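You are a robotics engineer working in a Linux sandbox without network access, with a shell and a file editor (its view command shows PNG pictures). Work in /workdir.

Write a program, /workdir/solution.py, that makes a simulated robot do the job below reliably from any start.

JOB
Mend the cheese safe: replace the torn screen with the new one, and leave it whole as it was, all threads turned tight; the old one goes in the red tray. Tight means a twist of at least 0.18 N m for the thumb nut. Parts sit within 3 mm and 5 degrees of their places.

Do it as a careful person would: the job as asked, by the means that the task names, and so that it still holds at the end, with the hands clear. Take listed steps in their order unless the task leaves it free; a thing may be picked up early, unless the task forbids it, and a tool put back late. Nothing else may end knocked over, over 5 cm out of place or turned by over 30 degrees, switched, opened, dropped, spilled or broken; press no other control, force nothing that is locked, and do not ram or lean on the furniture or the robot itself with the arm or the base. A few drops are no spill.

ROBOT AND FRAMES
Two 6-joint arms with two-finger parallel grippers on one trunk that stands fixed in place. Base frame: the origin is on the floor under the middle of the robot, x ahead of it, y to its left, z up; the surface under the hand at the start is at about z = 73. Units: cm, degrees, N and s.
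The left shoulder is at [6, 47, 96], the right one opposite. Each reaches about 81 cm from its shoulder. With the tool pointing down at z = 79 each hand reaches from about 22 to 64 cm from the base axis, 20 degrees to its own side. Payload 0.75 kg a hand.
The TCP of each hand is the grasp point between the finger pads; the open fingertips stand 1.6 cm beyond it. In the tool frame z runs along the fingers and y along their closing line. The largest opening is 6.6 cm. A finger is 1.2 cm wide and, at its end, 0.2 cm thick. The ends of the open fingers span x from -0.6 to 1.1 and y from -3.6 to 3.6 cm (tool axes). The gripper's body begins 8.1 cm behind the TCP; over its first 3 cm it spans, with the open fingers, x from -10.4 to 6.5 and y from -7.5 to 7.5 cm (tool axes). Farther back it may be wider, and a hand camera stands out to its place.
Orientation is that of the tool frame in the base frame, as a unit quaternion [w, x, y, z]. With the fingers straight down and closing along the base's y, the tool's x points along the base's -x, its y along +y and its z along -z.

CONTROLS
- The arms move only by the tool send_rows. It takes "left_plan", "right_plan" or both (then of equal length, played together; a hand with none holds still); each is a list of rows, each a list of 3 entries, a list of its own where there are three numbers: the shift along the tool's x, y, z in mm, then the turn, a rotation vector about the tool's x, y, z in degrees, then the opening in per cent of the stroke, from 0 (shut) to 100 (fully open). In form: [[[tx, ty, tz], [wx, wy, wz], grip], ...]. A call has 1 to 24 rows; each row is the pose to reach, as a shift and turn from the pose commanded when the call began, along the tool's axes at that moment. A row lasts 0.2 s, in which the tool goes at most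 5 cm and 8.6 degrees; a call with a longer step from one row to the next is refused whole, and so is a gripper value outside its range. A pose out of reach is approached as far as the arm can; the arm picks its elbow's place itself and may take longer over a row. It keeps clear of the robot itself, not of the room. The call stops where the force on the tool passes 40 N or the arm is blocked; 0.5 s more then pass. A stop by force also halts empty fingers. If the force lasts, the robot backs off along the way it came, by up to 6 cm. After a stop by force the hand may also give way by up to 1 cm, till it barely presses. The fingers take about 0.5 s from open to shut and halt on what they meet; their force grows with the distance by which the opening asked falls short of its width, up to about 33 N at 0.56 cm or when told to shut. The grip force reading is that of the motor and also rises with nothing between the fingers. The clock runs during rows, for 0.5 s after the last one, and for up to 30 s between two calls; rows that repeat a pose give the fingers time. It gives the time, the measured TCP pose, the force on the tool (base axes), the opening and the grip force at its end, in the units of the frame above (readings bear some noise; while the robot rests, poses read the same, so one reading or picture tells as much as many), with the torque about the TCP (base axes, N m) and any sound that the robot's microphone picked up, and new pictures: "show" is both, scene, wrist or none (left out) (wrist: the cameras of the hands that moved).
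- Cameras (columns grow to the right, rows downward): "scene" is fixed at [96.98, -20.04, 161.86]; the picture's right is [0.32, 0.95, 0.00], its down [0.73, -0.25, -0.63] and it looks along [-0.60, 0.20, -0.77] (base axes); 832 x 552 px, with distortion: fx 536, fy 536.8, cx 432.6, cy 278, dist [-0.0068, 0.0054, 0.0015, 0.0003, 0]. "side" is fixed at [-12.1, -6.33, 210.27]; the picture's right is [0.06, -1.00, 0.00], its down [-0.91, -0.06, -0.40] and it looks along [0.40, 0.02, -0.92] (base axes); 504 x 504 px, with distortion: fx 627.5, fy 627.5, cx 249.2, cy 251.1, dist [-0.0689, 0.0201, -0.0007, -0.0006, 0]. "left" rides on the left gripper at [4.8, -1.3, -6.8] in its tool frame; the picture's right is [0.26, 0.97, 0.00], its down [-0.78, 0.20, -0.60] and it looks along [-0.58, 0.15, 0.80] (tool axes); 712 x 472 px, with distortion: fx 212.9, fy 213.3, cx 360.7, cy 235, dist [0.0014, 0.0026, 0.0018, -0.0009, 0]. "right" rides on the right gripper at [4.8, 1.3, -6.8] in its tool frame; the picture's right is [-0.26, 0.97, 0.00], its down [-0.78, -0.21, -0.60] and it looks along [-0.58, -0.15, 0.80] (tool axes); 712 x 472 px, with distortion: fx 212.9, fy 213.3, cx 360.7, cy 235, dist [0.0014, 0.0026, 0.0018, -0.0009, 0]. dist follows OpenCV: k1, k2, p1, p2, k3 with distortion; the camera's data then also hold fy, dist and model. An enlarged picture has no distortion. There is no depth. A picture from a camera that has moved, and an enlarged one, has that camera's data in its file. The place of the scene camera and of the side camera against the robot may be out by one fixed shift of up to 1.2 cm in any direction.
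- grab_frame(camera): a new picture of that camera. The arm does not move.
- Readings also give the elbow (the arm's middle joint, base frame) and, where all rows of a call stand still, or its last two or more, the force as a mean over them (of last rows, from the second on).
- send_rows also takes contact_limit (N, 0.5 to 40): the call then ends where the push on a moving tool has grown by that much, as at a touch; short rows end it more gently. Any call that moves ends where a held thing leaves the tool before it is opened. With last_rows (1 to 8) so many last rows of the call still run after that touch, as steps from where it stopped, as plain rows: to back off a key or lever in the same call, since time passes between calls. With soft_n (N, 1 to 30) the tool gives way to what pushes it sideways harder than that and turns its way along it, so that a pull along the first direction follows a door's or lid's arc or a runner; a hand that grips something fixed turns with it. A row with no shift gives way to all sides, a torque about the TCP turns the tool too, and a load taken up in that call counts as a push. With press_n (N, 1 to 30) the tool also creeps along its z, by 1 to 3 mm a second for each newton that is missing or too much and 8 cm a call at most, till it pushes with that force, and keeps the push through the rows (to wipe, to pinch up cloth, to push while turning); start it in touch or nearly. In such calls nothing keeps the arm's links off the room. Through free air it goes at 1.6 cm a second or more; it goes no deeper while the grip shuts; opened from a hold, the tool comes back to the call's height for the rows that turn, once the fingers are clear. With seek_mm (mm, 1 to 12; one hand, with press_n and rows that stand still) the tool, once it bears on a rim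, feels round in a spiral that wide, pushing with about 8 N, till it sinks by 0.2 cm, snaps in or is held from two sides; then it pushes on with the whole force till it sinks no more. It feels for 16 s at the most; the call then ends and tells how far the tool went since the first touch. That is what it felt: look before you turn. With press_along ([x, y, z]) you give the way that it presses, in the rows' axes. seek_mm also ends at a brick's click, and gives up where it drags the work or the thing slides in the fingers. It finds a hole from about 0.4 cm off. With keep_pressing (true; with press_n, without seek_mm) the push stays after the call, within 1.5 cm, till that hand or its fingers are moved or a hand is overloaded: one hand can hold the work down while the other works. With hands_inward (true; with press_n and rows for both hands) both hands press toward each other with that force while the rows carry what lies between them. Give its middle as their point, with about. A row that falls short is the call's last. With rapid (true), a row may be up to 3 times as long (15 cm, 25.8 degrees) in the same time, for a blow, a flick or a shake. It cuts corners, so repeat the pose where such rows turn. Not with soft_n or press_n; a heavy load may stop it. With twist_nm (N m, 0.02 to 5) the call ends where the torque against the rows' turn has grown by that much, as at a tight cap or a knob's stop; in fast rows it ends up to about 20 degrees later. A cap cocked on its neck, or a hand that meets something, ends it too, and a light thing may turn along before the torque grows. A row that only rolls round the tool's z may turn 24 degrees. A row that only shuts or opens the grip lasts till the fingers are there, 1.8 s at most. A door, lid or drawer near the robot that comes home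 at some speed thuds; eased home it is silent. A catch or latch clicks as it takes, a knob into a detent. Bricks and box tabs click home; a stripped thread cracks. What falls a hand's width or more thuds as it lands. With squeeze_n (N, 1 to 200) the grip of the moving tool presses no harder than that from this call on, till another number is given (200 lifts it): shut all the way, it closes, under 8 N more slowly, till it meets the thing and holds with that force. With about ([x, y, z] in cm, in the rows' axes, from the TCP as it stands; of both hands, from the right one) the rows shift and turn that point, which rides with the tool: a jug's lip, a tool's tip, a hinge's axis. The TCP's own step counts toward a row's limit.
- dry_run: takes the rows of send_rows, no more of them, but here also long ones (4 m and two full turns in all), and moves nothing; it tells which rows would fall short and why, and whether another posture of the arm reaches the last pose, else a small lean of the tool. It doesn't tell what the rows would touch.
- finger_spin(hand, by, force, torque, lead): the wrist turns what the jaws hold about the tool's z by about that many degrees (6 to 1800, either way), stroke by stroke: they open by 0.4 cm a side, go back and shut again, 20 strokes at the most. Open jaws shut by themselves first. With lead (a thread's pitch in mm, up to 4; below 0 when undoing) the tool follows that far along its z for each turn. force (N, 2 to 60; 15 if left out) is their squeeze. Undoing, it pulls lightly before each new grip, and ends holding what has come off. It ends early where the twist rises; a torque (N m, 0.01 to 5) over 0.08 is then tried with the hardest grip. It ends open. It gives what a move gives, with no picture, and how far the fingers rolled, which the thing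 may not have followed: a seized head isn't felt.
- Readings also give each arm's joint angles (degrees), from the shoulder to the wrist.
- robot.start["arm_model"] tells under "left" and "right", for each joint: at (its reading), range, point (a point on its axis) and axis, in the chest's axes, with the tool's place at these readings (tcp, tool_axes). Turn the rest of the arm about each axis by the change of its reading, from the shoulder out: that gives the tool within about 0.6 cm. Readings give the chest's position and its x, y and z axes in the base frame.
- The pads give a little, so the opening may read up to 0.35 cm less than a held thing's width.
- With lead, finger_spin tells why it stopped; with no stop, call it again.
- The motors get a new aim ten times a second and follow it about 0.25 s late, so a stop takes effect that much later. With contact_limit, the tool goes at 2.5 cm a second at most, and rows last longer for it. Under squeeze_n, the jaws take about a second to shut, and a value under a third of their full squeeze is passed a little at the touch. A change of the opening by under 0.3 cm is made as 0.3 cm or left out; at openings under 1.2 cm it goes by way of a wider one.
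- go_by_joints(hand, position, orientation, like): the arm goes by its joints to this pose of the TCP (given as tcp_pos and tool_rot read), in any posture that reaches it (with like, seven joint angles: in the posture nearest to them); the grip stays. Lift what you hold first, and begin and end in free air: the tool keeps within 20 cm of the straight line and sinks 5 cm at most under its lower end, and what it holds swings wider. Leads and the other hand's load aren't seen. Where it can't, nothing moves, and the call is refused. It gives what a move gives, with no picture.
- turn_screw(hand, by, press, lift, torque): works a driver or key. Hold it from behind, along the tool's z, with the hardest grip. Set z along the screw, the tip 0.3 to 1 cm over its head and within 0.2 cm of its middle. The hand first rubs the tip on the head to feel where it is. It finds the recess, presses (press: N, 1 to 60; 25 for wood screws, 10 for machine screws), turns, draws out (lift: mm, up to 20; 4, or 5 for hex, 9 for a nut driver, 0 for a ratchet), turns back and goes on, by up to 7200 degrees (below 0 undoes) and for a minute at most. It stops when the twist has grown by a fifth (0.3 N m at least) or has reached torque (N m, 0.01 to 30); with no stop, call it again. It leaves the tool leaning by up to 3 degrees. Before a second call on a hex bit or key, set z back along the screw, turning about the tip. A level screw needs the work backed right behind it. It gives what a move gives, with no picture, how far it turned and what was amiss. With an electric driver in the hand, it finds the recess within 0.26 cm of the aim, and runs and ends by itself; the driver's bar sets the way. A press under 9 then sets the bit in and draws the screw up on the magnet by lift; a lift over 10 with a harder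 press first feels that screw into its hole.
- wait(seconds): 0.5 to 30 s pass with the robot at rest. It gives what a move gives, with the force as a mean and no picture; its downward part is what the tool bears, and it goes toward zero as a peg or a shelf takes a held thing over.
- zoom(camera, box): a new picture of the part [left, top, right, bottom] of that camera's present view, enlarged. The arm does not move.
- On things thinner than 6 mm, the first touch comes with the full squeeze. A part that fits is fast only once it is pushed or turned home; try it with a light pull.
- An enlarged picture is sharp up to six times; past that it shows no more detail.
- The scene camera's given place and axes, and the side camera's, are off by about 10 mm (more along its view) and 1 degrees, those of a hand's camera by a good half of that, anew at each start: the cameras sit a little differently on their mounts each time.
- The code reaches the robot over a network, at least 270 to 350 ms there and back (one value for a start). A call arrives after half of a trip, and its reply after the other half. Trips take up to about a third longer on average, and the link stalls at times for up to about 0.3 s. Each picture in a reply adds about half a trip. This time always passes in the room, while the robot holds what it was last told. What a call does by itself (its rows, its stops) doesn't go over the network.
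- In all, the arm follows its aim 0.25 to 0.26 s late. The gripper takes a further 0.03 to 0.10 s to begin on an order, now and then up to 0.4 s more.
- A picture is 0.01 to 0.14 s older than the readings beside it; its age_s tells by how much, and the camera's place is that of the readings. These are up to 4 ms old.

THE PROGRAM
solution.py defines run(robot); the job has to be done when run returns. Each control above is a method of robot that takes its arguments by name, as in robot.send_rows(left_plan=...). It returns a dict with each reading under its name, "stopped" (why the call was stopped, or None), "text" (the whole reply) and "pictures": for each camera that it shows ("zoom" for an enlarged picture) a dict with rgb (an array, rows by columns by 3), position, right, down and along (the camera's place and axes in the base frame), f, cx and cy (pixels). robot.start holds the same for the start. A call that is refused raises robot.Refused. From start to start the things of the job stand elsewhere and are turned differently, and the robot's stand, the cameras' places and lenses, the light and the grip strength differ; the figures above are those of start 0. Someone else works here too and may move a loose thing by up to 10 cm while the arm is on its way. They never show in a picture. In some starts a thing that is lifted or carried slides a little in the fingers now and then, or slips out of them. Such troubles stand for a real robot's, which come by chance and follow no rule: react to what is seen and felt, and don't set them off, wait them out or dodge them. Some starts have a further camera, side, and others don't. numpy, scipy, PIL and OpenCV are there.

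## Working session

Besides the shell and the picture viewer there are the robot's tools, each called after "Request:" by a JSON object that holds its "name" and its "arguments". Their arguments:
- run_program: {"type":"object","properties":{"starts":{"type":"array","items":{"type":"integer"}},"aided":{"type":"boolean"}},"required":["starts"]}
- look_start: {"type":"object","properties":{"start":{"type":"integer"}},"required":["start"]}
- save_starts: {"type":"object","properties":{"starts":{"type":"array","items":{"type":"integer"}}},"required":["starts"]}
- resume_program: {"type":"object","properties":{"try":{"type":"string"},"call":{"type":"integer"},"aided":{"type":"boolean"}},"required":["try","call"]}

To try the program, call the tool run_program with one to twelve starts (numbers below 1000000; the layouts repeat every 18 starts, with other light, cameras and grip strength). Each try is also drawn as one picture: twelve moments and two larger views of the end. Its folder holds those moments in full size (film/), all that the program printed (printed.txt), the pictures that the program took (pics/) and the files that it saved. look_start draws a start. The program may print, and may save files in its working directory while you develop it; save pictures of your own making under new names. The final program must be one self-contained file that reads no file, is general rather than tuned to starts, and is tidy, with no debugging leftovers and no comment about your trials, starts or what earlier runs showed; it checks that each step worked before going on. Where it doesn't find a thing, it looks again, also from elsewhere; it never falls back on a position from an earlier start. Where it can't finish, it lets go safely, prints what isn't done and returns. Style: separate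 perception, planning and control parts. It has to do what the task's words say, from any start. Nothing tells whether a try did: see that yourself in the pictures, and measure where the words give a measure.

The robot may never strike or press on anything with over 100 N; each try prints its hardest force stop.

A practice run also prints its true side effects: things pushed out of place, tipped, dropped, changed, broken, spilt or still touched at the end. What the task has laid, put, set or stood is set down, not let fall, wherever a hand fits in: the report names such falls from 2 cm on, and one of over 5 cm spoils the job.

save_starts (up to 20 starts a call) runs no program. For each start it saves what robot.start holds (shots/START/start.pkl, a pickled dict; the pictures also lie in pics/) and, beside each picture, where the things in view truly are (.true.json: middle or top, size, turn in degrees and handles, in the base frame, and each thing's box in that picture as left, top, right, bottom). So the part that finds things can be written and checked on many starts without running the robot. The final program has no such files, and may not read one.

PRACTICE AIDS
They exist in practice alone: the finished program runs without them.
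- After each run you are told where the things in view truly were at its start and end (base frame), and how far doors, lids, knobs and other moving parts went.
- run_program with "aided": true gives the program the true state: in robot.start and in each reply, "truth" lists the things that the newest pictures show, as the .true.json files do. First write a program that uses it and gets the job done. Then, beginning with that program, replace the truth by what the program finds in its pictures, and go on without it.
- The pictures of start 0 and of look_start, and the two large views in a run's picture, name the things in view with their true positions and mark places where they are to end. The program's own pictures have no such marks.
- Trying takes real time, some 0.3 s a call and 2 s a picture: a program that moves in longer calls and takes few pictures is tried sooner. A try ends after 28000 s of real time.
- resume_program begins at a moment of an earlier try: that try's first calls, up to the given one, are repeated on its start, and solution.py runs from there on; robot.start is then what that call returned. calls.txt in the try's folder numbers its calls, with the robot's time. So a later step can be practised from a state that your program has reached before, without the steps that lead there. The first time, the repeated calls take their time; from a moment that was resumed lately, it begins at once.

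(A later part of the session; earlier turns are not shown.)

```bash
cd /workdir; wc -l src/*.py dev/*.py; cat src/a_geometry.py src/b_shapes.py
```

```text
   170 src/a_geometry.py
   170 src/b_shapes.py
   222 src/c_picture.py
   180 src/d_world.py
    81 src/e_search.py
   313 src/f_plan.py
   141 src/g_control.py
   188 src/h_crew.py
   322 src/i_job.py
    28 dev/core.py
    39 dev/ex.py
    74 dev/harness.py
    73 dev/lib0.py
   110 dev/old_control.py
     5 dev/short.py
    17 dev/t1.py
    12 dev/t10.py
    20 dev/t11.py
    14 dev/t12.py
    32 dev/t13.py
    21 dev/t14.py
    19 dev/t15.py
    15 dev/t16.py
    22 dev/t17.py
    37 dev/t18.py
    35 dev/t19.py
    22 dev/t2.py
    16 dev/t20.py
    12 dev/t21.py
    13 dev/t22.py
    27 dev/t3.py
    15 dev/t4.py
    37 dev/t5.py
    12 dev/t6.py
    40 dev/t7.py
    18 dev/t8.py
     8 dev/t9.py
    18 dev/v.py
    92 dev/vis0.py
  2690 total
"""Mend the cheese safe: swap its torn screen for the new one and close it up again.

Lengths are in cm, angles in degrees, and a pose is a 4 x 4 matrix. The parts of this file:
geometry, shapes, perception, planning, control, and the job itself.
"""
from collections import namedtuple
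from functools import lru_cache
from itertools import product

import cv2
import numpy as np
from numpy.linalg import inv, norm
from scipy.spatial import ConvexHull
from scipy.spatial.transform import Rotation


class Trouble(Exception):
    """A step could not be done."""


# ======================================================================== geometry

OTHER = {"left": "right", "right": "left"}


def rot(vector):
    return cv2.Rodrigues(np.radians(np.asarray(vector, float)))[0]


def rot_z(angle):
    return rot([0, 0, angle])


def turn_of(pose):
    """The rotation vector of a pose or a rotation matrix."""
    return np.degrees(Rotation.from_matrix(pose[:3, :3]).as_rotvec())


def frame(rotation=None, origin=(0, 0, 0)):
    pose = np.eye(4)
    if rotation is not None:
        pose[:3, :3] = rotation
    pose[:3, 3] = origin
    return pose


def shift(x=0.0, y=0.0, z=0.0):
    return frame(None, (x, y, z))


def nudge(step):
    """The pose of a shift and a rotation vector."""
    return frame(rot(step[3:]), step[:3])


def step_of(pose):
    return np.r_[pose[:3, 3], turn_of(pose)]


def apply(pose, points):
    return np.asarray(points, float) @ pose[:3, :3].T + pose[:3, 3]


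def blend(a, b, share):
    turn = turn_of(b[:3, :3] @ a[:3, :3].T)
    return frame(rot(turn * share) @ a[:3, :3], a[:3, 3] + share * (b[:3, 3] - a[:3, 3]))


def squared_up(axes):
    u, _, v = np.linalg.svd(np.array(axes, float).T)
    return u @ v


def heading(vector):
    return float(np.degrees(np.arctan2(vector[1], vector[0])))


def wrap(angle, period=360.0):
    return (angle + period / 2) % period - period / 2


def angle_about(axis, a, b):
    """The turn about an axis that takes one vector towards another."""
    return np.degrees(np.arctan2(axis @ np.cross(a, b), a @ b - (a @ axis) * (b @ axis)))


def levelled(pose):
    """The upright pose with the same place and heading."""
    return frame(rot_z(heading(pose[:3, 0])), pose[:3, 3])


def pointing(yaw, lean=0.0):
    """Fingers down, closing across the heading `yaw`, their tips leaning towards that heading."""
    return rot_z(yaw) @ rot([0, 180 - lean, 0])


class Kinematics:
    """One arm's six joints, from the robot's own description."""
    JOINTS = [0, 1, 3, 4, 5, 6]
    GIVE = np.array([0, 0.023, 0.019, 0.05, 0.04, 0.5])

    def __init__(self, start, side):
        model = start["arm_model"][side]
        chest = frame(squared_up(start["chest axes"]), start["chest position"])
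        self.home = np.array(model["at"])[self.JOINTS]
        self.limits = np.array(model["range"])[self.JOINTS]
        self.points = apply(chest, np.array(model["point"])[self.JOINTS])
        axes = np.array(model["axis"])[self.JOINTS] @ chest[:3, :3].T
        self.axes = axes / norm(axes, axis=1)[:, None]
        self.tool = chest @ frame(squared_up(model["tool_axes"]), model["tcp"])
        self.shoulder = self.points[1]
        self.wrist = apply(inv(self.tool), self.points[4])

    def chain(self, joints):
        links = [np.eye(4)]
        for axis, point, angle in zip(self.axes, self.points, joints - self.home):
            turn = rot(axis * angle)
            links.append(links[-1] @ frame(turn, point - turn @ point))
        return links

    def forward(self, joints):
        return self.chain(joints)[-1] @ self.tool

    def jacobian(self, joints):
        links = self.chain(joints)
        tool = links[-1] @ self.tool
        axes = np.array([link[:3, :3] @ axis for link, axis in zip(links, self.axes)])
        points = np.array([apply(link, point) for link, point in zip(links, self.points)])
        return tool, np.vstack([np.radians(np.cross(axes, tool[:3, 3] - points)).T, axes.T])

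    def posture(self, pose):
        """The joint angles for a pose, with the elbow up and the wrist bent down."""
        axes, wrist = self.axes, apply(pose, self.wrist) - self.shoulder
        upper, lower = self.points[2] - self.shoulder, self.points[4] - self.points[2]
        bend = (wrist @ wrist - upper @ upper - lower @ lower) / (2 * norm(upper) * norm(lower))
        turns = np.zeros(6)
        turns[0] = angle_about(axes[0], upper + lower, wrist)
        turns[2] = np.degrees(np.arccos(np.clip(bend, -1, 0.998))) - angle_about(axes[2], upper, lower)
        turns[1] = angle_about(axes[1], upper + rot(axes[2] * turns[2]) @ lower, rot(-axes[0] * turns[0]) @ wrist)
        rest = (inv(self.chain(self.home + turns)[-1]) @ pose @ inv(self.tool))[:3, :3]
        along = rest @ axes[5]
        turns[4] = np.degrees(np.arccos(np.clip(axes[3] @ along, -1, 1))) - angle_about(axes[4], axes[3], axes[5])
        turns[3] = angle_about(axes[3], rot(axes[4] * turns[4]) @ axes[5], along)
        turns[5] = turn_of(rot(-axes[4] * turns[4]) @ rot(-axes[3] * turns[3]) @ rest) @ axes[5]
        return wrap(self.home + turns)

    def inverse(self, pose):
        """The posture, made exact."""
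        joints = self.posture(pose)
        tool, jacobian = self.jacobian(joints)
        error = np.r_[pose[:3, 3] - tool[:3, 3], turn_of(pose @ inv(tool))]
        return joints + np.clip(np.linalg.solve(jacobian, error), -0.5, 0.5)

    def refined(self, joints, position):
        """Coarse joint readings, corrected by the finer reading of the tool's position."""
        tool, jacobian = self.jacobian(joints)
        return joints + np.linalg.pinv(jacobian[:3]) @ (position - tool[:3, 3])

    def stretch(self, pose):
        """How far the wrist is from the shoulder."""
        return norm(apply(pose, self.wrist) - self.shoulder)

    def sag(self, joints):
        """How far the soft joints give under the arm's own weight."""
        tool, jacobian = self.jacobian(joints)
        weight = tool[:3, :3] @ [-1.5, 0, -12]
        levers = -np.degrees(jacobian[2]) - np.cross(jacobian[3:].T, weight)[:, 2]
        return self.GIVE * levers


# ======================================================================== shapes

class Solid:
    """A convex body. One without a colour is never looked for: it only hides what is behind it."""

    def __init__(self, corners, colour=None):
        self.corners, self.colour = np.array(corners, float), colour
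        self.middle = self.corners.mean(0)
        hull = ConvexHull(self.corners)
        self.planes = np.unique(hull.equations.round(6), axis=0)
        pairs = [(i, j) for i, around in enumerate(hull.neighbors) for j in around
                 if j > i and norm(hull.equations[i] - hull.equations[j]) > 1e-5]
        self.ends = np.array([self.corners[np.intersect1d(hull.simplices[i], hull.simplices[j])]
                              for i, j in pairs])
        self.sides = hull.equations[np.array(pairs)]
        self.wire = np.vstack([np.linspace(a, b, min(int(norm(b - a) / 1.2) + 2, 16)) for a, b in self.ends])

    def moved(self, pose):
        return Solid(apply(pose, self.corners), self.colour)

    def outline(self, eye, spacing):
        """Points along the silhouette as seen from `eye`: the columns of an Outline."""
        facing = self.sides @ np.r_[eye, 1] > 0
        rim = facing[:, 0] != facing[:, 1]
        starts, spans = self.ends[rim, 0], self.ends[rim, 1] - self.ends[rim, 0]
        lengths = norm(spans, axis=1)
        counts = np.round(lengths / spacing + 0.2).astype(int)
        which = np.repeat(np.arange(len(counts)), counts)
        shares = (np.arange(len(which)) - (np.cumsum(counts) - counts)[which] + 0.5) / counts[which]
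        return (starts[which] + spans[which] * shares[:, None], (spans / lengths[:, None])[which],
                -self.sides[rim, :, :3].sum(1)[which], lengths[which] / counts[which],
                np.full(len(which), self.colour))

    def hides(self, eye, points):
        height = self.planes @ np.r_[eye, 1] + 0.02
        rate = (points - eye) @ self.planes[:, :3].T
        crossing = -height / np.where(abs(rate) < 1e-9, 1e-9, rate)
        enter = np.where(rate < 0, crossing, -np.inf).max(1)
        leave = np.where(rate >= 0, crossing, np.inf).min(1)
        return (enter < leave) & (enter < 1) & (leave > 0)


def box(x, y, z, colour=None, bevel=0.0):
    """A box between the given bounds, with its edges cut back by `bevel`."""
    corners = np.array([[a, b, c] for a in x for b in y for c in z], float)
    if bevel:
        inward = bevel * np.sign(corners.mean(0) - corners)
        corners = np.vstack([corners + inward * (1 - axis) for axis in np.eye(3)])
    return Solid(corners, colour)


def turned(profile, colour=None, half=0.0):
    """An upright round body from its (radius, height) profile; with `half`, a square one with round corners."""
    angles = np.radians(np.arange(7.5, 360, 15))
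    around = np.c_[np.cos(angles), np.sin(angles)]
    return Solid([[*(radius * way + half * np.sign(way)), height] for radius, height in profile for way in around],
                 colour)


def moved(solids, pose):
    return [solid.moved(pose) for solid in solids]


def span(half):
    return -half, half


def marks(colour, weight, points):
    """Places where a thing shows a colour or, with a negative weight, does not."""
    return [(*point, colour, weight / len(points)) for point in points]


def ring(half, height, count=4):
    return [apply(frame(rot_z(turn)), (half, along, height)) for turn in (0, 90, 180, 270)
            for along in np.linspace(-half, half, count, endpoint=False)]


def finger_section(side, opening, back, swell=0.0):
    return [[x, side * (opening / 2 + y), FINGER_END - back]
            for x in (-0.23 - 0.324 * back - swell, 0.78 + 0.205 * back + swell)
            for y in (0.01 + 0.085 * back - swell, 0.17 + 0.433 * back + swell)]


@lru_cache(maxsize=None)
def hand(opening):
    """A hand in its tool frame."""
    def finger(side, tip, root, swell=0.0, colour=None):
        return Solid(finger_section(side, opening, tip, swell) + finger_section(side, opening, root, swell), colour)

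    seen = [part for side in (-1, 1) for part in (finger(side, 0, 2.6, colour="black"), finger(side, 2.2, 7, 0.1))]
    bulk = [part for side in (-1, 1) for part in (finger(side, 0, 4), finger(side, 4, 9.7, 0.4))]
    return Shape(seen, bulk + HAND_BODY, [])


# What a thing looks like, what must not be hit, and the colours by which it is found.
Shape = namedtuple("Shape", "solids bulk marks")
NOTHING = Shape([], [], [])

TABLE_HEIGHT = 73.0
TABLE = Shape([], [box((0, 100), span(85), (-20, 0))], [])
ROBOT_BEAM = box((-15, 17), span(60), (60, 90))
FINGER_END, WIDEST = 1.62, 6.6
HAND_BODY = [Solid([[x, y, z] for x, z in ((3, -9), (3, -7.4), (5.6, -6.1), (6.6, -7.6), (6.2, -9))
                    for y in span(2.6)]),
             box((-4, 3.5), span(7.5), (-15, -8.1)), box((-11.8, -4), span(2.8), (-15, -8.1)),
             box(span(3.5), span(3.5), (-24, -15))]

# A nut's, the roof's and a screen's frames have their origin in the middle of the underside.
NUT_WIDTH, NUT_MIDDLE, PITCH, THREAD = 2.6, 1.1, 0.1, 0.6
NUT = Shape([turned([(1.22, 0.55), (1.3, 0.62), (1.3, 1.53), (1.22, 1.6)], "brass"),
             turned([(0.68, 0), (0.68, 0.6)], "brass")],
            [box(span(1.2), span(1.2), (0, 1.6))],
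            marks("brass", 1, [(0, 0, 1.2), *ring(0.5, 1.2, 1)]) + marks("brass", -1, ring(2.8, 1.2, 2)))

KNOB_WIDTH, KNOB_MIDDLE = 2.7, 3.1
ROOF = Shape([box(span(9.6), span(9.6), (0, 1), "white"),
              turned([(1.1, 2.2), (1.35, 2.45), (1.35, 3.7), (1.1, 4.0)], "blue"), turned([(1.1, 1), (0.9, 2.3)])],
             [box(span(9.6), span(9.6), (0, 1)), box(span(1.25), span(1.25), (1, 4))],
             marks("blue", 0.5, [(0, 0, 3)]) + marks("pale", 0.5, ring(5, 1) + ring(8.4, 1))
             + marks("pale", -0.3, ring(11, 1)) + marks("blue", -0.6, ring(5, 1)))

SCREEN_THICK, SCREEN_HALF, SCREEN_TALL, SCREEN_LIFT = 0.68, 6.84, 12.9, 14.0
SCREEN = Shape([*(box(span(0.34), span(SCREEN_HALF), z, "blue", 0.08) for z in ((0, 1.5), (11.4, 12.9))),
                *(box(span(0.34), y, (0, 12.9), "blue", 0.08) for y in ((-6.84, -5.34), (5.34, 6.84))),
                box(span(0.02), span(5.4), (1.4, 11.5))],
               [box(span(0.34), span(SCREEN_HALF), (0, SCREEN_TALL))], [])

# The other frames have their origin on the table, under the thing's middle.
HOLDER_SLOT = shift(z=1.0)
HOLDER = Shape([box(span(4), span(8.5), (0, 3), "wood", 0.1)], [box(span(4), span(8.5), (0, 3))], [])
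FULL_HOLDER = Shape(HOLDER.solids + moved(SCREEN.solids, HOLDER_SLOT), HOLDER.bulk + moved(SCREEN.bulk, HOLDER_SLOT),
                    marks("blue", 0.35, [(0, y, 13.2) for y in range(-6, 7, 2)])
                    + marks("blue", 0.35, [(0, y, z) for y in span(6.1) for z in (5, 8, 11)])
                    + marks("blue", -0.4, [(0, y, z) for y in (-9, 0, 9) for z in (8, 16)])
                    + marks("wood", 0.3, [(x, y, 3) for x in span(2.5) for y in (-7.5, -3, 3, 7.5)]))

TRAY_FLOOR, TRAY_INSIDE = 0.4, 8.7
TRAY = Shape([turned([(1.15, 0), (1.42, 2.5)], "red", 7.5)], [box(span(9), span(9), (0, 2.5))],
             marks("red", 1, ring(3, 1) + ring(7.6, 1)) + marks("red", -1, ring(10.8, 1)))

POST_TOP, ROOF_TOP, STUD_TOP = 15.2, 16.2, 17.6
ROOF_SEAT = shift(z=POST_TOP)
STUDS = [shift(-7.75, 7.75, ROOF_TOP), shift(7.75, -7.75, ROOF_TOP)]
SLOTS = [frame(rot_z(turn)) @ shift(-7.4, 0, 2.2) for turn in (0, 90, 180, 270)]
STUD = Shape([turned([(0.25, 0), (0.25, STUD_TOP - ROOF_TOP)], "brass")], [], [])
POST = [box((6.9, 8.5), (6.9, 8.5), (2.2, POST_TOP), "white"), box((6.35, 7), (6.35, 7), (2.2, POST_TOP)),
        box((7.8, 8.5), (6.35, 8.5), (2.2, POST_TOP), "white"), box((6.35, 8.5), (7.8, 8.5), (2.2, POST_TOP), "white")]
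BARE_STUD = turned([(0.25, -1), (0.25, STUD_TOP - ROOF_TOP)], "brass")
STUD_BULK = [box(span(0.25), span(0.25), (-1, 1.4)).moved(stud) for stud in STUDS]
SAFE_BULK = [box(span(8.8), span(8.8), (0, POST_TOP))] + STUD_BULK
SAFE_FRAME = [box((6.35, 8.5), (6.35, 8.5), (0, POST_TOP)).moved(frame(rot_z(turn)))
              for turn in (0, 90, 180, 270)] + STUD_BULK
ROOF_MARKS = [(x, y, z + POST_TOP, *rest) for x, y, z, *rest in ROOF.marks]
ROOFED_SAFE = Shape(moved(ROOF.solids, ROOF_SEAT) + SAFE_BULK[:1], moved(ROOF.bulk, ROOF_SEAT) + SAFE_BULK, ROOF_MARKS)
SHUT_SAFE = Shape(ROOFED_SAFE.solids + [part.moved(stud) for stud in STUDS for part in NUT.solids],
                  ROOFED_SAFE.bulk + [part.moved(stud) for stud in STUDS for part in NUT.bulk],
                  ROOF_MARKS + marks("brass", 0.6, [apply(stud, (0, 0, 1.2)) for stud in STUDS]))


@lru_cache(maxsize=None)
def open_safe(empty=None):
    """The safe without its roof, and without the screen of one slot."""
    slots = [slot for index, slot in enumerate(SLOTS) if index != empty]
    solids = [part.moved(slot) for slot in slots for part in SCREEN.solids]
    solids += [part.moved(frame(rot_z(turn))) for turn in (0, 90, 180, 270) for part in POST]
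    solids += [BARE_STUD.moved(stud) for stud in STUDS] + [box(span(8.8), span(8.8), (0, 2.2))]
    bars = [apply(slot, (0, y, 12.2)) for slot in slots for y in (-5, -2, 2, 5)]
    return Shape(solids, SAFE_BULK, marks("blue", 1, bars) + marks("blue", -0.5, ring(11, 14.4) + ring(4, 14.4)))
```

```bash
cd /workdir; cat src/c_picture.py src/d_world.py
```

```text
# ======================================================================== perception: pictures

def is_blue(rgb):
    r, g, b = np.moveaxis(rgb, -1, 0)
    return (b > 1.35 * r + 8) & (b > 1.08 * g) & (b > 40)


def is_brass(rgb):
    r, g, b = np.moveaxis(rgb, -1, 0)
    return (r > 1.2 * b + 10) & (g > 1.1 * b + 6) & (g > 0.45 * r) & (g < 1.08 * r) & (r > 25)


def is_red(rgb):
    r, g, b = np.moveaxis(rgb, -1, 0)
    return (r > 1.3 * g + 10) & (r > 1.25 * b + 10) & (g < 1.3 * b + 8) & (r > 55)


def is_wood(rgb):
    r, g, b = np.moveaxis(rgb, -1, 0)
    return (r > 1.08 * g) & (r > 1.25 * b) & (g > b) & (r > 45)


def is_white(rgb):
    top, low = rgb.max(-1), rgb.min(-1)
    return (top > 70) & (top - low < 0.27 * top)


def is_black(rgb):
    top, low = rgb.max(-1), rgb.min(-1)
    return (top < 75) & (top - low < 0.3 * top + 6)


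COLOURS = {"blue": is_blue, "brass": is_brass, "red": is_red, "wood": is_wood, "white": is_white,
           "black": is_black}


class Picture:
    """A camera's picture with its lens and the pose that the robot gives for it."""

    def __init__(self, camera, data, gain=1.0):
        self.camera = camera
        self.rgb = np.asarray(data["rgb"])
        self.smooth = cv2.GaussianBlur(self.rgb.astype(np.float32), (0, 0), 0.7) * np.float32(gain)
        self.size = np.array(self.rgb.shape[1::-1])
        self.focus = np.array([data["f"], data.get("fy", data["f"])], float)
        self.centre = np.array([data["cx"], data["cy"]], float)
        self.distortion = np.array(data.get("dist", np.zeros(5)), float)
        self.pose = frame(squared_up([data["right"], data["down"], data["along"]]), data["position"])

    def project(self, points):
        """Pixels of points given in the camera's frame."""
        depth = np.maximum(points[..., 2], 1e-3)
        x, y = points[..., 0] / depth, points[..., 1] / depth
        k1, k2, p1, p2 = self.distortion[:4]
        rr = np.minimum(x * x + y * y, 8.0)
        gain = 1 + rr * (k1 + rr * k2)
        flat = np.stack([x * gain + 2 * p1 * x * y + p2 * (rr + 2 * x * x),
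                         y * gain + p1 * (rr + 2 * y * y) + 2 * p2 * x * y], -1)
        return flat * self.focus + self.centre

    def rays(self, pixels):
        lens = np.array([[self.focus[0], 0, self.centre[0]], [0, self.focus[1], self.centre[1]], [0, 0, 1]])
        flat = cv2.undistortPoints(np.array(pixels, float).reshape(-1, 1, 2), lens, self.distortion)
        return np.c_[flat.reshape(-1, 2), np.ones(len(flat))]

    def inside(self, pixels, margin=4):
        return ((pixels > margin) & (pixels < self.size - 1 - margin)).all(-1)

    def colours(self, pixels):
        grid = np.clip(pixels, -1e4, 1e4).reshape(len(pixels), -1, 2).astype(np.float32)
        found = cv2.remap(self.smooth, grid[..., 0], grid[..., 1], cv2.INTER_LINEAR,
                          borderMode=cv2.BORDER_REPLICATE)
        return found.reshape(*pixels.shape[:-1], 3)


# ======================================================================== perception: fitting outlines

Outline = namedtuple("Outline", "points along inward length colour")
Fit = namedtuple("Fit", "pose information share count")
EDGE_BLUR = {"red": 0.1, "wood": 0.1, "brass": 0.035}  # for things with rounded or knurled edges


def hidden(solids, eye, points):
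    """Which of the points are behind one of the solids."""
    behind = np.zeros(len(points), bool)
    for solid in solids:
        behind |= solid.hides(eye, points)
    return behind


def visible_outline(picture, solids, pose, screens):
    """The sampled outline of a thing at `pose` in the camera's frame, as far as the picture can show it."""
    eye = inv(pose)[:3, 3]
    pieces = [solid.outline(eye, np.clip(4 * norm(solid.middle - eye) / picture.focus[0], 0.12, 0.5))
              for solid in solids if solid.colour]
    line = Outline(*(np.concatenate(column) for column in zip(*pieces)))
    points = apply(pose, line.points)
    keep = (points[:, 2] > 2) & picture.inside(picture.project(points)) & ~hidden(solids, eye, line.points)
    for other_pose, other_solids in screens:
        back = inv(other_pose)
        keep[keep] = ~hidden(other_solids, back[:3, 3], apply(back, points[keep]))
    return Outline(*(column[keep] for column in line))


def outward_normals(picture, pose, line):
    pixels = picture.project(apply(pose, line.points))
    along = picture.project(apply(pose, line.points + 0.01 * line.along)) - pixels
    normals = np.c_[along[:, 1], -along[:, 0]] / np.maximum(norm(along, axis=1), 1e-9)[:, None]
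    inward = picture.project(apply(pose, line.points + 0.01 * line.inward)) - pixels
    return pixels, normals * np.where((inward * normals).sum(1) > 0, -1, 1)[:, None]


def paleness(rgb):
    return (rgb.min(-1) + 10) / (rgb.max(-1) + 10)


def ends_patch(inner, outer, colours):
    """Whether a patch of the colour can end between each pair of inner and outer samples."""
    good = np.zeros(inner.shape[:-1], bool)
    for name in np.unique(colours):
        rows, test = colours == name, COLOURS[name]
        good[rows] = test(inner[rows])
        if name != "white":
            good[rows] &= ~test(outer[rows]) | (paleness(outer[rows]) > paleness(inner[rows]) + 0.15)
    return good


def find_edges(picture, pixels, normals, reach, colours):
    """Along each outward normal, the offsets of the strongest edges that end a patch of the colour."""
    steps = np.arange(-np.ceil(reach.max()) - 3, np.ceil(reach.max()) + 3.5)
    lines = pixels[:, None] + steps[None, :, None] * normals[:, None]
    across = np.c_[-normals[:, 1], normals[:, 0]][:, None]
    profile = sum(picture.colours(lines + k * across) for k in (-1.2, 0, 1.2)) / 3
    slope = norm(profile[:, 2:] - profile[:, :-2], axis=2) / 2
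    before, middle, after = slope[:, 1:-3], slope[:, 2:-2], slope[:, 3:-1]
    good = (middle >= before) & (middle > after) & (middle > 2.0) & (abs(steps[3:-3]) <= reach[:, None])
    good &= ends_patch(profile[:, 1:-5], profile[:, 6:], colours)
    bend = np.minimum(before - 2 * middle + after, -1e-6)
    offsets = steps[3:-3] + np.clip(0.5 * (before - after) / bend, -0.5, 0.5)
    strength = np.where(good, middle, 0)
    best = np.argsort(-strength, 1)[:, :3]
    strength = np.take_along_axis(strength, best, 1)
    return np.where(strength > 0.3 * strength[:, :1], np.take_along_axis(offsets, best, 1), 1e3)


def fit_outline(picture, solids, expected, doubt, screens=(), first=None):
    """Refine a thing's pose in the camera's frame by its outline.

    `doubt` is the covariance of `expected`; `screens` lists (pose, solids) of what may hide the thing;
    `first` is a better guess to begin from.
    """
    pose, prior, fit = expected if first is None else first, inv(doubt + 1e-8 * np.eye(6)), None
    for widest in (25, 10, 4, 3) if first is None else (8, 5, 3):
        line = visible_outline(picture, solids, pose, screens)
        if len(line.points) >= 8:
            pixels = picture.project(apply(pose, line.points))
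            clear = ~is_black(picture.colours(pixels[:, None])[:, 0]) | (line.colour == "black")
            line = Outline(*(column[clear] for column in line))
        if len(line.points) < 8:
            return None
        pixels, normals = outward_normals(picture, pose, line)

        def drift(trial):
            return ((picture.project(apply(trial, line.points)) - pixels) * normals).sum(1)

        slopes = np.stack([drift(pose @ nudge(step)) / 0.01 for step in 0.01 * np.eye(6)], 1)
        blur = np.array([EDGE_BLUR.get(colour, 0.02) for colour in line.colour])
        noise = np.hypot(0.3, blur * picture.focus[0] / apply(pose, line.points)[:, 2])
        spread = np.sqrt(np.einsum("ij,jk,ik->i", slopes, doubt, slopes))
        reach = np.minimum(2.5 * spread + 3 * noise + 1.5, widest * np.clip(noise / 0.6, 1, 2))
        edges = find_edges(picture, pixels, normals, reach, line.colour)
        for scale in (0.7, 0.5, 0.35, 0.25, 0.18, 0.18):
            misses = edges - drift(pose)[:, None]
            miss = misses[np.arange(len(misses)), abs(misses).argmin(1)]
            width = np.maximum(scale * reach, 2 * noise)
            weight = line.length / 2.0 / noise ** 2 / (1 + (miss / width) ** 2) ** 2
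            information = slopes.T @ (slopes * weight[:, None])
            pull = slopes.T @ (weight * miss) - prior @ step_of(inv(expected) @ pose)
            pose = pose @ nudge(np.linalg.solve(information + prior, pull))
        close = abs(miss) < 2.5 * noise
        fit = Fit(pose, information, close.mean(), int(close.sum()))
        TRACE(picture, pose, line, close)
    return fit


def rough_poses(picture, solids, expected, doubt, screens=(), count=5):
    """The likeliest few poses of a thing whose place is too uncertain for following its edges."""
    random = np.random.default_rng(0)
    values, vectors = np.linalg.eigh(doubt + 1e-8 * np.eye(6))
    root = vectors * np.sqrt(values)
    line = visible_outline(picture, solids, expected, screens)
    if len(line.points) < 8:
        return []
    share = np.zeros(len(line.points))
    for name in np.unique(line.colour):
        share[line.colour == name] = 1 / np.sqrt((line.colour == name).sum())
    chosen = random.choice(len(share), min(90, len(share)), replace=False, p=share / share.sum())
    line = Outline(*(column[chosen] for column in line))
    normals = outward_normals(picture, expected, line)[1][:, None]

    def scores(draws, gap):
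        steps = draws @ root.T
        turns = Rotation.from_rotvec(np.radians(steps[:, 3:])).as_matrix()
        points = np.einsum("nij,pj->pni", turns, line.points) + steps[:, :3]
        pixels = picture.project(apply(expected, points))
        inner, outer = picture.colours(pixels - gap * normals), picture.colours(pixels + gap * normals)
        tint = norm(inner / (inner.sum(-1, keepdims=True) + 30) - outer / (outer.sum(-1, keepdims=True) + 30),
                    axis=-1)
        good = ends_patch(inner, outer, line.colour) & picture.inside(pixels) & ~is_black(outer)
        return (good * np.minimum(tint / 0.03, 1)).mean(0) - 0.004 * (draws ** 2).sum(1)

    draws = 1.3 * random.standard_normal((5000, 6))
    for gap, scatter in ((5, 0.35), (4, 0.2), (3, 0.1)):
        best = draws[np.argsort(-scores(draws, gap))[:40]]
        draws = np.vstack([best, np.repeat(best, 30, 0) + scatter * random.standard_normal((1200, 6))])
    found = []
    for draw in draws[np.argsort(-scores(draws, 2))[:300]]:
        if len(found) < count and all(norm(draw - other) > 1.0 for other in found):
            found.append(draw)
    return [expected @ nudge(root @ draw) for draw in found]


# ======================================================================== perception: the world

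class Belief:
    """A joint Gaussian over named groups of six numbers."""

    def __init__(self):
        self.mean, self.cov, self.slots = np.zeros(0), np.zeros((0, 0)), {}

    def reset(self, name, spread):
        if name not in self.slots:
            self.slots[name] = np.arange(6) + len(self.mean)
            self.mean, self.cov = np.pad(self.mean, (0, 6)), np.pad(self.cov, (0, 6))
        self.fade(name, np.zeros(6), spread)

    def of(self, name):
        return self.mean[self.slots[name]]

    def spread(self, name):
        return np.sqrt(abs(self.cov.diagonal()[self.slots[name]]))

    def fade(self, name, keep, spread):
        """Keep a share of what is known of a group and let the rest go back to `spread` about zero."""
        at = self.slots[name]
        self.mean[at] *= keep
        self.cov[at] *= keep[:, None]
        self.cov[:, at] *= keep
        self.loosen(name, np.sqrt(1 - keep ** 2) * spread)

    def loosen(self, name, spread):
        at = self.slots[name]
        self.cov[at, at] += np.square(spread)

    def linearise(self, predict, names):
        """A predicted pose and how it is nudged by each number of the named groups."""
        pose = predict(self.mean)
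        back, slopes = inv(pose), np.zeros((6, len(self.mean)))
        for index in np.concatenate([self.slots[name] for name in names]):
            if self.cov[index, index] > 0:
                trial = self.mean.copy()
                trial[index] += 0.01
                slopes[:, index] = step_of(back @ predict(trial)) / 0.01
        return pose, slopes

    def measure(self, slopes, miss, noise):
        """Take in a measurement that missed its prediction by `miss`."""
        doubt = slopes @ self.cov @ slopes.T
        self.learn(slopes, doubt @ np.linalg.solve(doubt + np.diag(noise ** 2), miss), np.diag(noise ** -2))

    def learn(self, slopes, step, information):
        """Take in a fit that moved the predicted pose by `step`."""
        cross = self.cov @ slopes.T
        doubt = slopes @ cross
        self.mean = self.mean + cross @ np.linalg.solve(doubt + 1e-8 * np.eye(6), step)
        self.cov = self.cov - cross @ information @ inv(np.eye(6) + doubt @ information) @ cross.T
        self.cov = (self.cov + self.cov.T) / 2


Thing = namedtuple("Thing", "parent pose shape")


class World:
    """Where the hands, the cameras and the things truly are, as far as the pictures have shown.

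    Each thing hangs from a parent at a nominal pose, with an unknown nudge. Each arm has unknown fixed
    offsets in its joints, and some play that changes as it moves.
    """
    JOINT_OFFSETS = (1.3, 0.7, 0.7, 3.0, 1.0, 1.8)
    JOINT_PLAY = np.array([0.08, 0.1, 0.12, 0.2, 0.2, 0.2])

    def __init__(self, start):
        self.belief, self.things, self.gains = Belief(), {}, {}
        self.arms = {side: Kinematics(start, side) for side in ("left", "right")}
        self.joints = {side: arm.home for side, arm in self.arms.items()}
        self.openings = {side: start[side + "_opening"] for side in self.arms}
        self.put("table", None, shift(z=TABLE_HEIGHT), (0, 0, 0.4, 0, 0, 0), TABLE)
        for side in self.arms:
            self.belief.reset(side, self.JOINT_OFFSETS)
            self.belief.reset(side + " play", self.JOINT_PLAY)
        self.cameras = list(start["pictures"])
        for camera, data in start["pictures"].items():
            pose = Picture(camera, data).pose
            if camera in self.arms:
                self.put(camera + " camera", camera, inv(self.arms[camera].tool) @ pose,
                         (0.4, 0.4, 0.6, 0.3, 0.3, 0.3))
            else:
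                self.put(camera + " camera", None, pose, (0.9, 0.9, 1.3, 0.8, 0.8, 0.8))

    def put(self, name, parent, pose, spread, shape=None):
        """Begin anew with a thing, at `pose` in its parent's frame."""
        self.things[name] = Thing(parent, pose, shape or (self.shape(name) if name in self.things else NOTHING))
        self.belief.reset(name, spread)

    def attach(self, name, parent, spread):
        """Let a thing go along with another from now on."""
        self.put(name, parent, self.within(parent, name), spread)

    def root(self, name):
        """What a thing rests on or in that itself stands on the table or is in a hand."""
        if name in self.arms or self.things[name].parent in ("table", *self.arms):
            return name
        return self.root(self.things[name].parent)

    def held(self, side):
        return [name for name, thing in self.things.items() if thing.parent == side and thing.shape.bulk]

    def reshape(self, name, shape):
        self.things[name] = self.things[name]._replace(shape=shape)

    def moved_to(self, side, joints):
        keep = np.exp(-abs(joints - self.joints[side]).max() / 25 - abs(joints - self.joints[side]) / 4)
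        self.belief.fade(side + " play", keep, self.JOINT_PLAY)
        self.joints[side] = joints

    def offsets(self, side, state=None):
        state = self.belief.mean if state is None else state
        return state[self.belief.slots[side]] + state[self.belief.slots[side + " play"]]

    def pose(self, name, state=None):
        if name is None:
            return np.eye(4)
        state = self.belief.mean if state is None else state
        if name in self.arms:
            return self.arms[name].forward(self.joints[name] + self.offsets(name, state))
        thing = self.things[name]
        return self.pose(thing.parent, state) @ thing.pose @ nudge(state[self.belief.slots[name]])

    def within(self, outer, name, state=None):
        """The pose of one thing in another's frame."""
        return inv(self.pose(outer, state)) @ self.pose(name, state)

    def groups(self, name):
        if name is None:
            return set()
        return {name, name + " play"} if name in self.arms else {name} | self.groups(self.things[name].parent)

    def expect(self, outer, name):
        """The pose of one thing in another's frame, its slopes and its covariance."""
        pose, slopes = self.belief.linearise(lambda state: self.within(outer, name, state),
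                                             self.groups(outer) ^ self.groups(name))
        return pose, slopes, slopes @ self.belief.cov @ slopes.T

    def shape(self, name):
        return hand(round(self.openings[name], 2)) if name in self.arms else self.things[name].shape

    def picture(self, camera, data):
        picture = Picture(camera, data, self.gains.get(camera, 1.0))
        if camera in self.arms:
            tool = picture.pose @ inv(self.things[camera + " camera"].pose)
            self.moved_to(camera, self.arms[camera].inverse(tool))
        return picture

    def balance(self, picture):
        """Set a camera's white balance by the white roof on the safe."""
        points = ring(2, ROOF_TOP) + ring(4, ROOF_TOP) + ring(6, ROOF_TOP, 8)
        pixels = picture.project(apply(self.within(picture.camera + " camera", "safe"), points))
        samples = picture.rgb[tuple(pixels[picture.inside(pixels)].round().astype(int).T[::-1])]
        samples = samples[samples.min(1) > 0.6 * np.percentile(samples.min(1), 90)] if len(samples) else samples
        if len(samples) >= 10:
            gain = self.gains[picture.camera] = 200 / np.median(samples, 0)
            picture.smooth = cv2.GaussianBlur(picture.rgb.astype(np.float32), (0, 0), 0.7) * np.float32(gain)

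    def observe(self, picture, name, least=0.5, search=False):
        """Look for a thing where it is expected and learn from it. Returns the fit, or None if not seen."""
        camera, solids = picture.camera + " camera", self.shape(name).solids
        expected, slopes, doubt = self.expect(camera, name)
        screens = [(self.within(camera, other), self.shape(other).solids) for other in [*self.things, *self.arms]
                   if other != name and self.shape(other).solids and not (search and self.root(other) == name)]
        guesses = [None] + (rough_poses(picture, solids, expected, doubt, screens) if search else [])
        fits = [fit_outline(picture, solids, expected, doubt, screens, guess) for guess in guesses]
        fit = max(filter(None, fits), key=lambda fit: fit.share * fit.count, default=None)
        if fit:
            step = step_of(inv(expected) @ fit.pose)
            surprise = step @ np.linalg.solve(doubt + 1e-8 * np.eye(6), step)
            SEEN(picture, name, fit, step, surprise)
            if fit.share >= least and surprise < 60:
                self.belief.learn(slopes, step, fit.information)
                return fit
        return None
```

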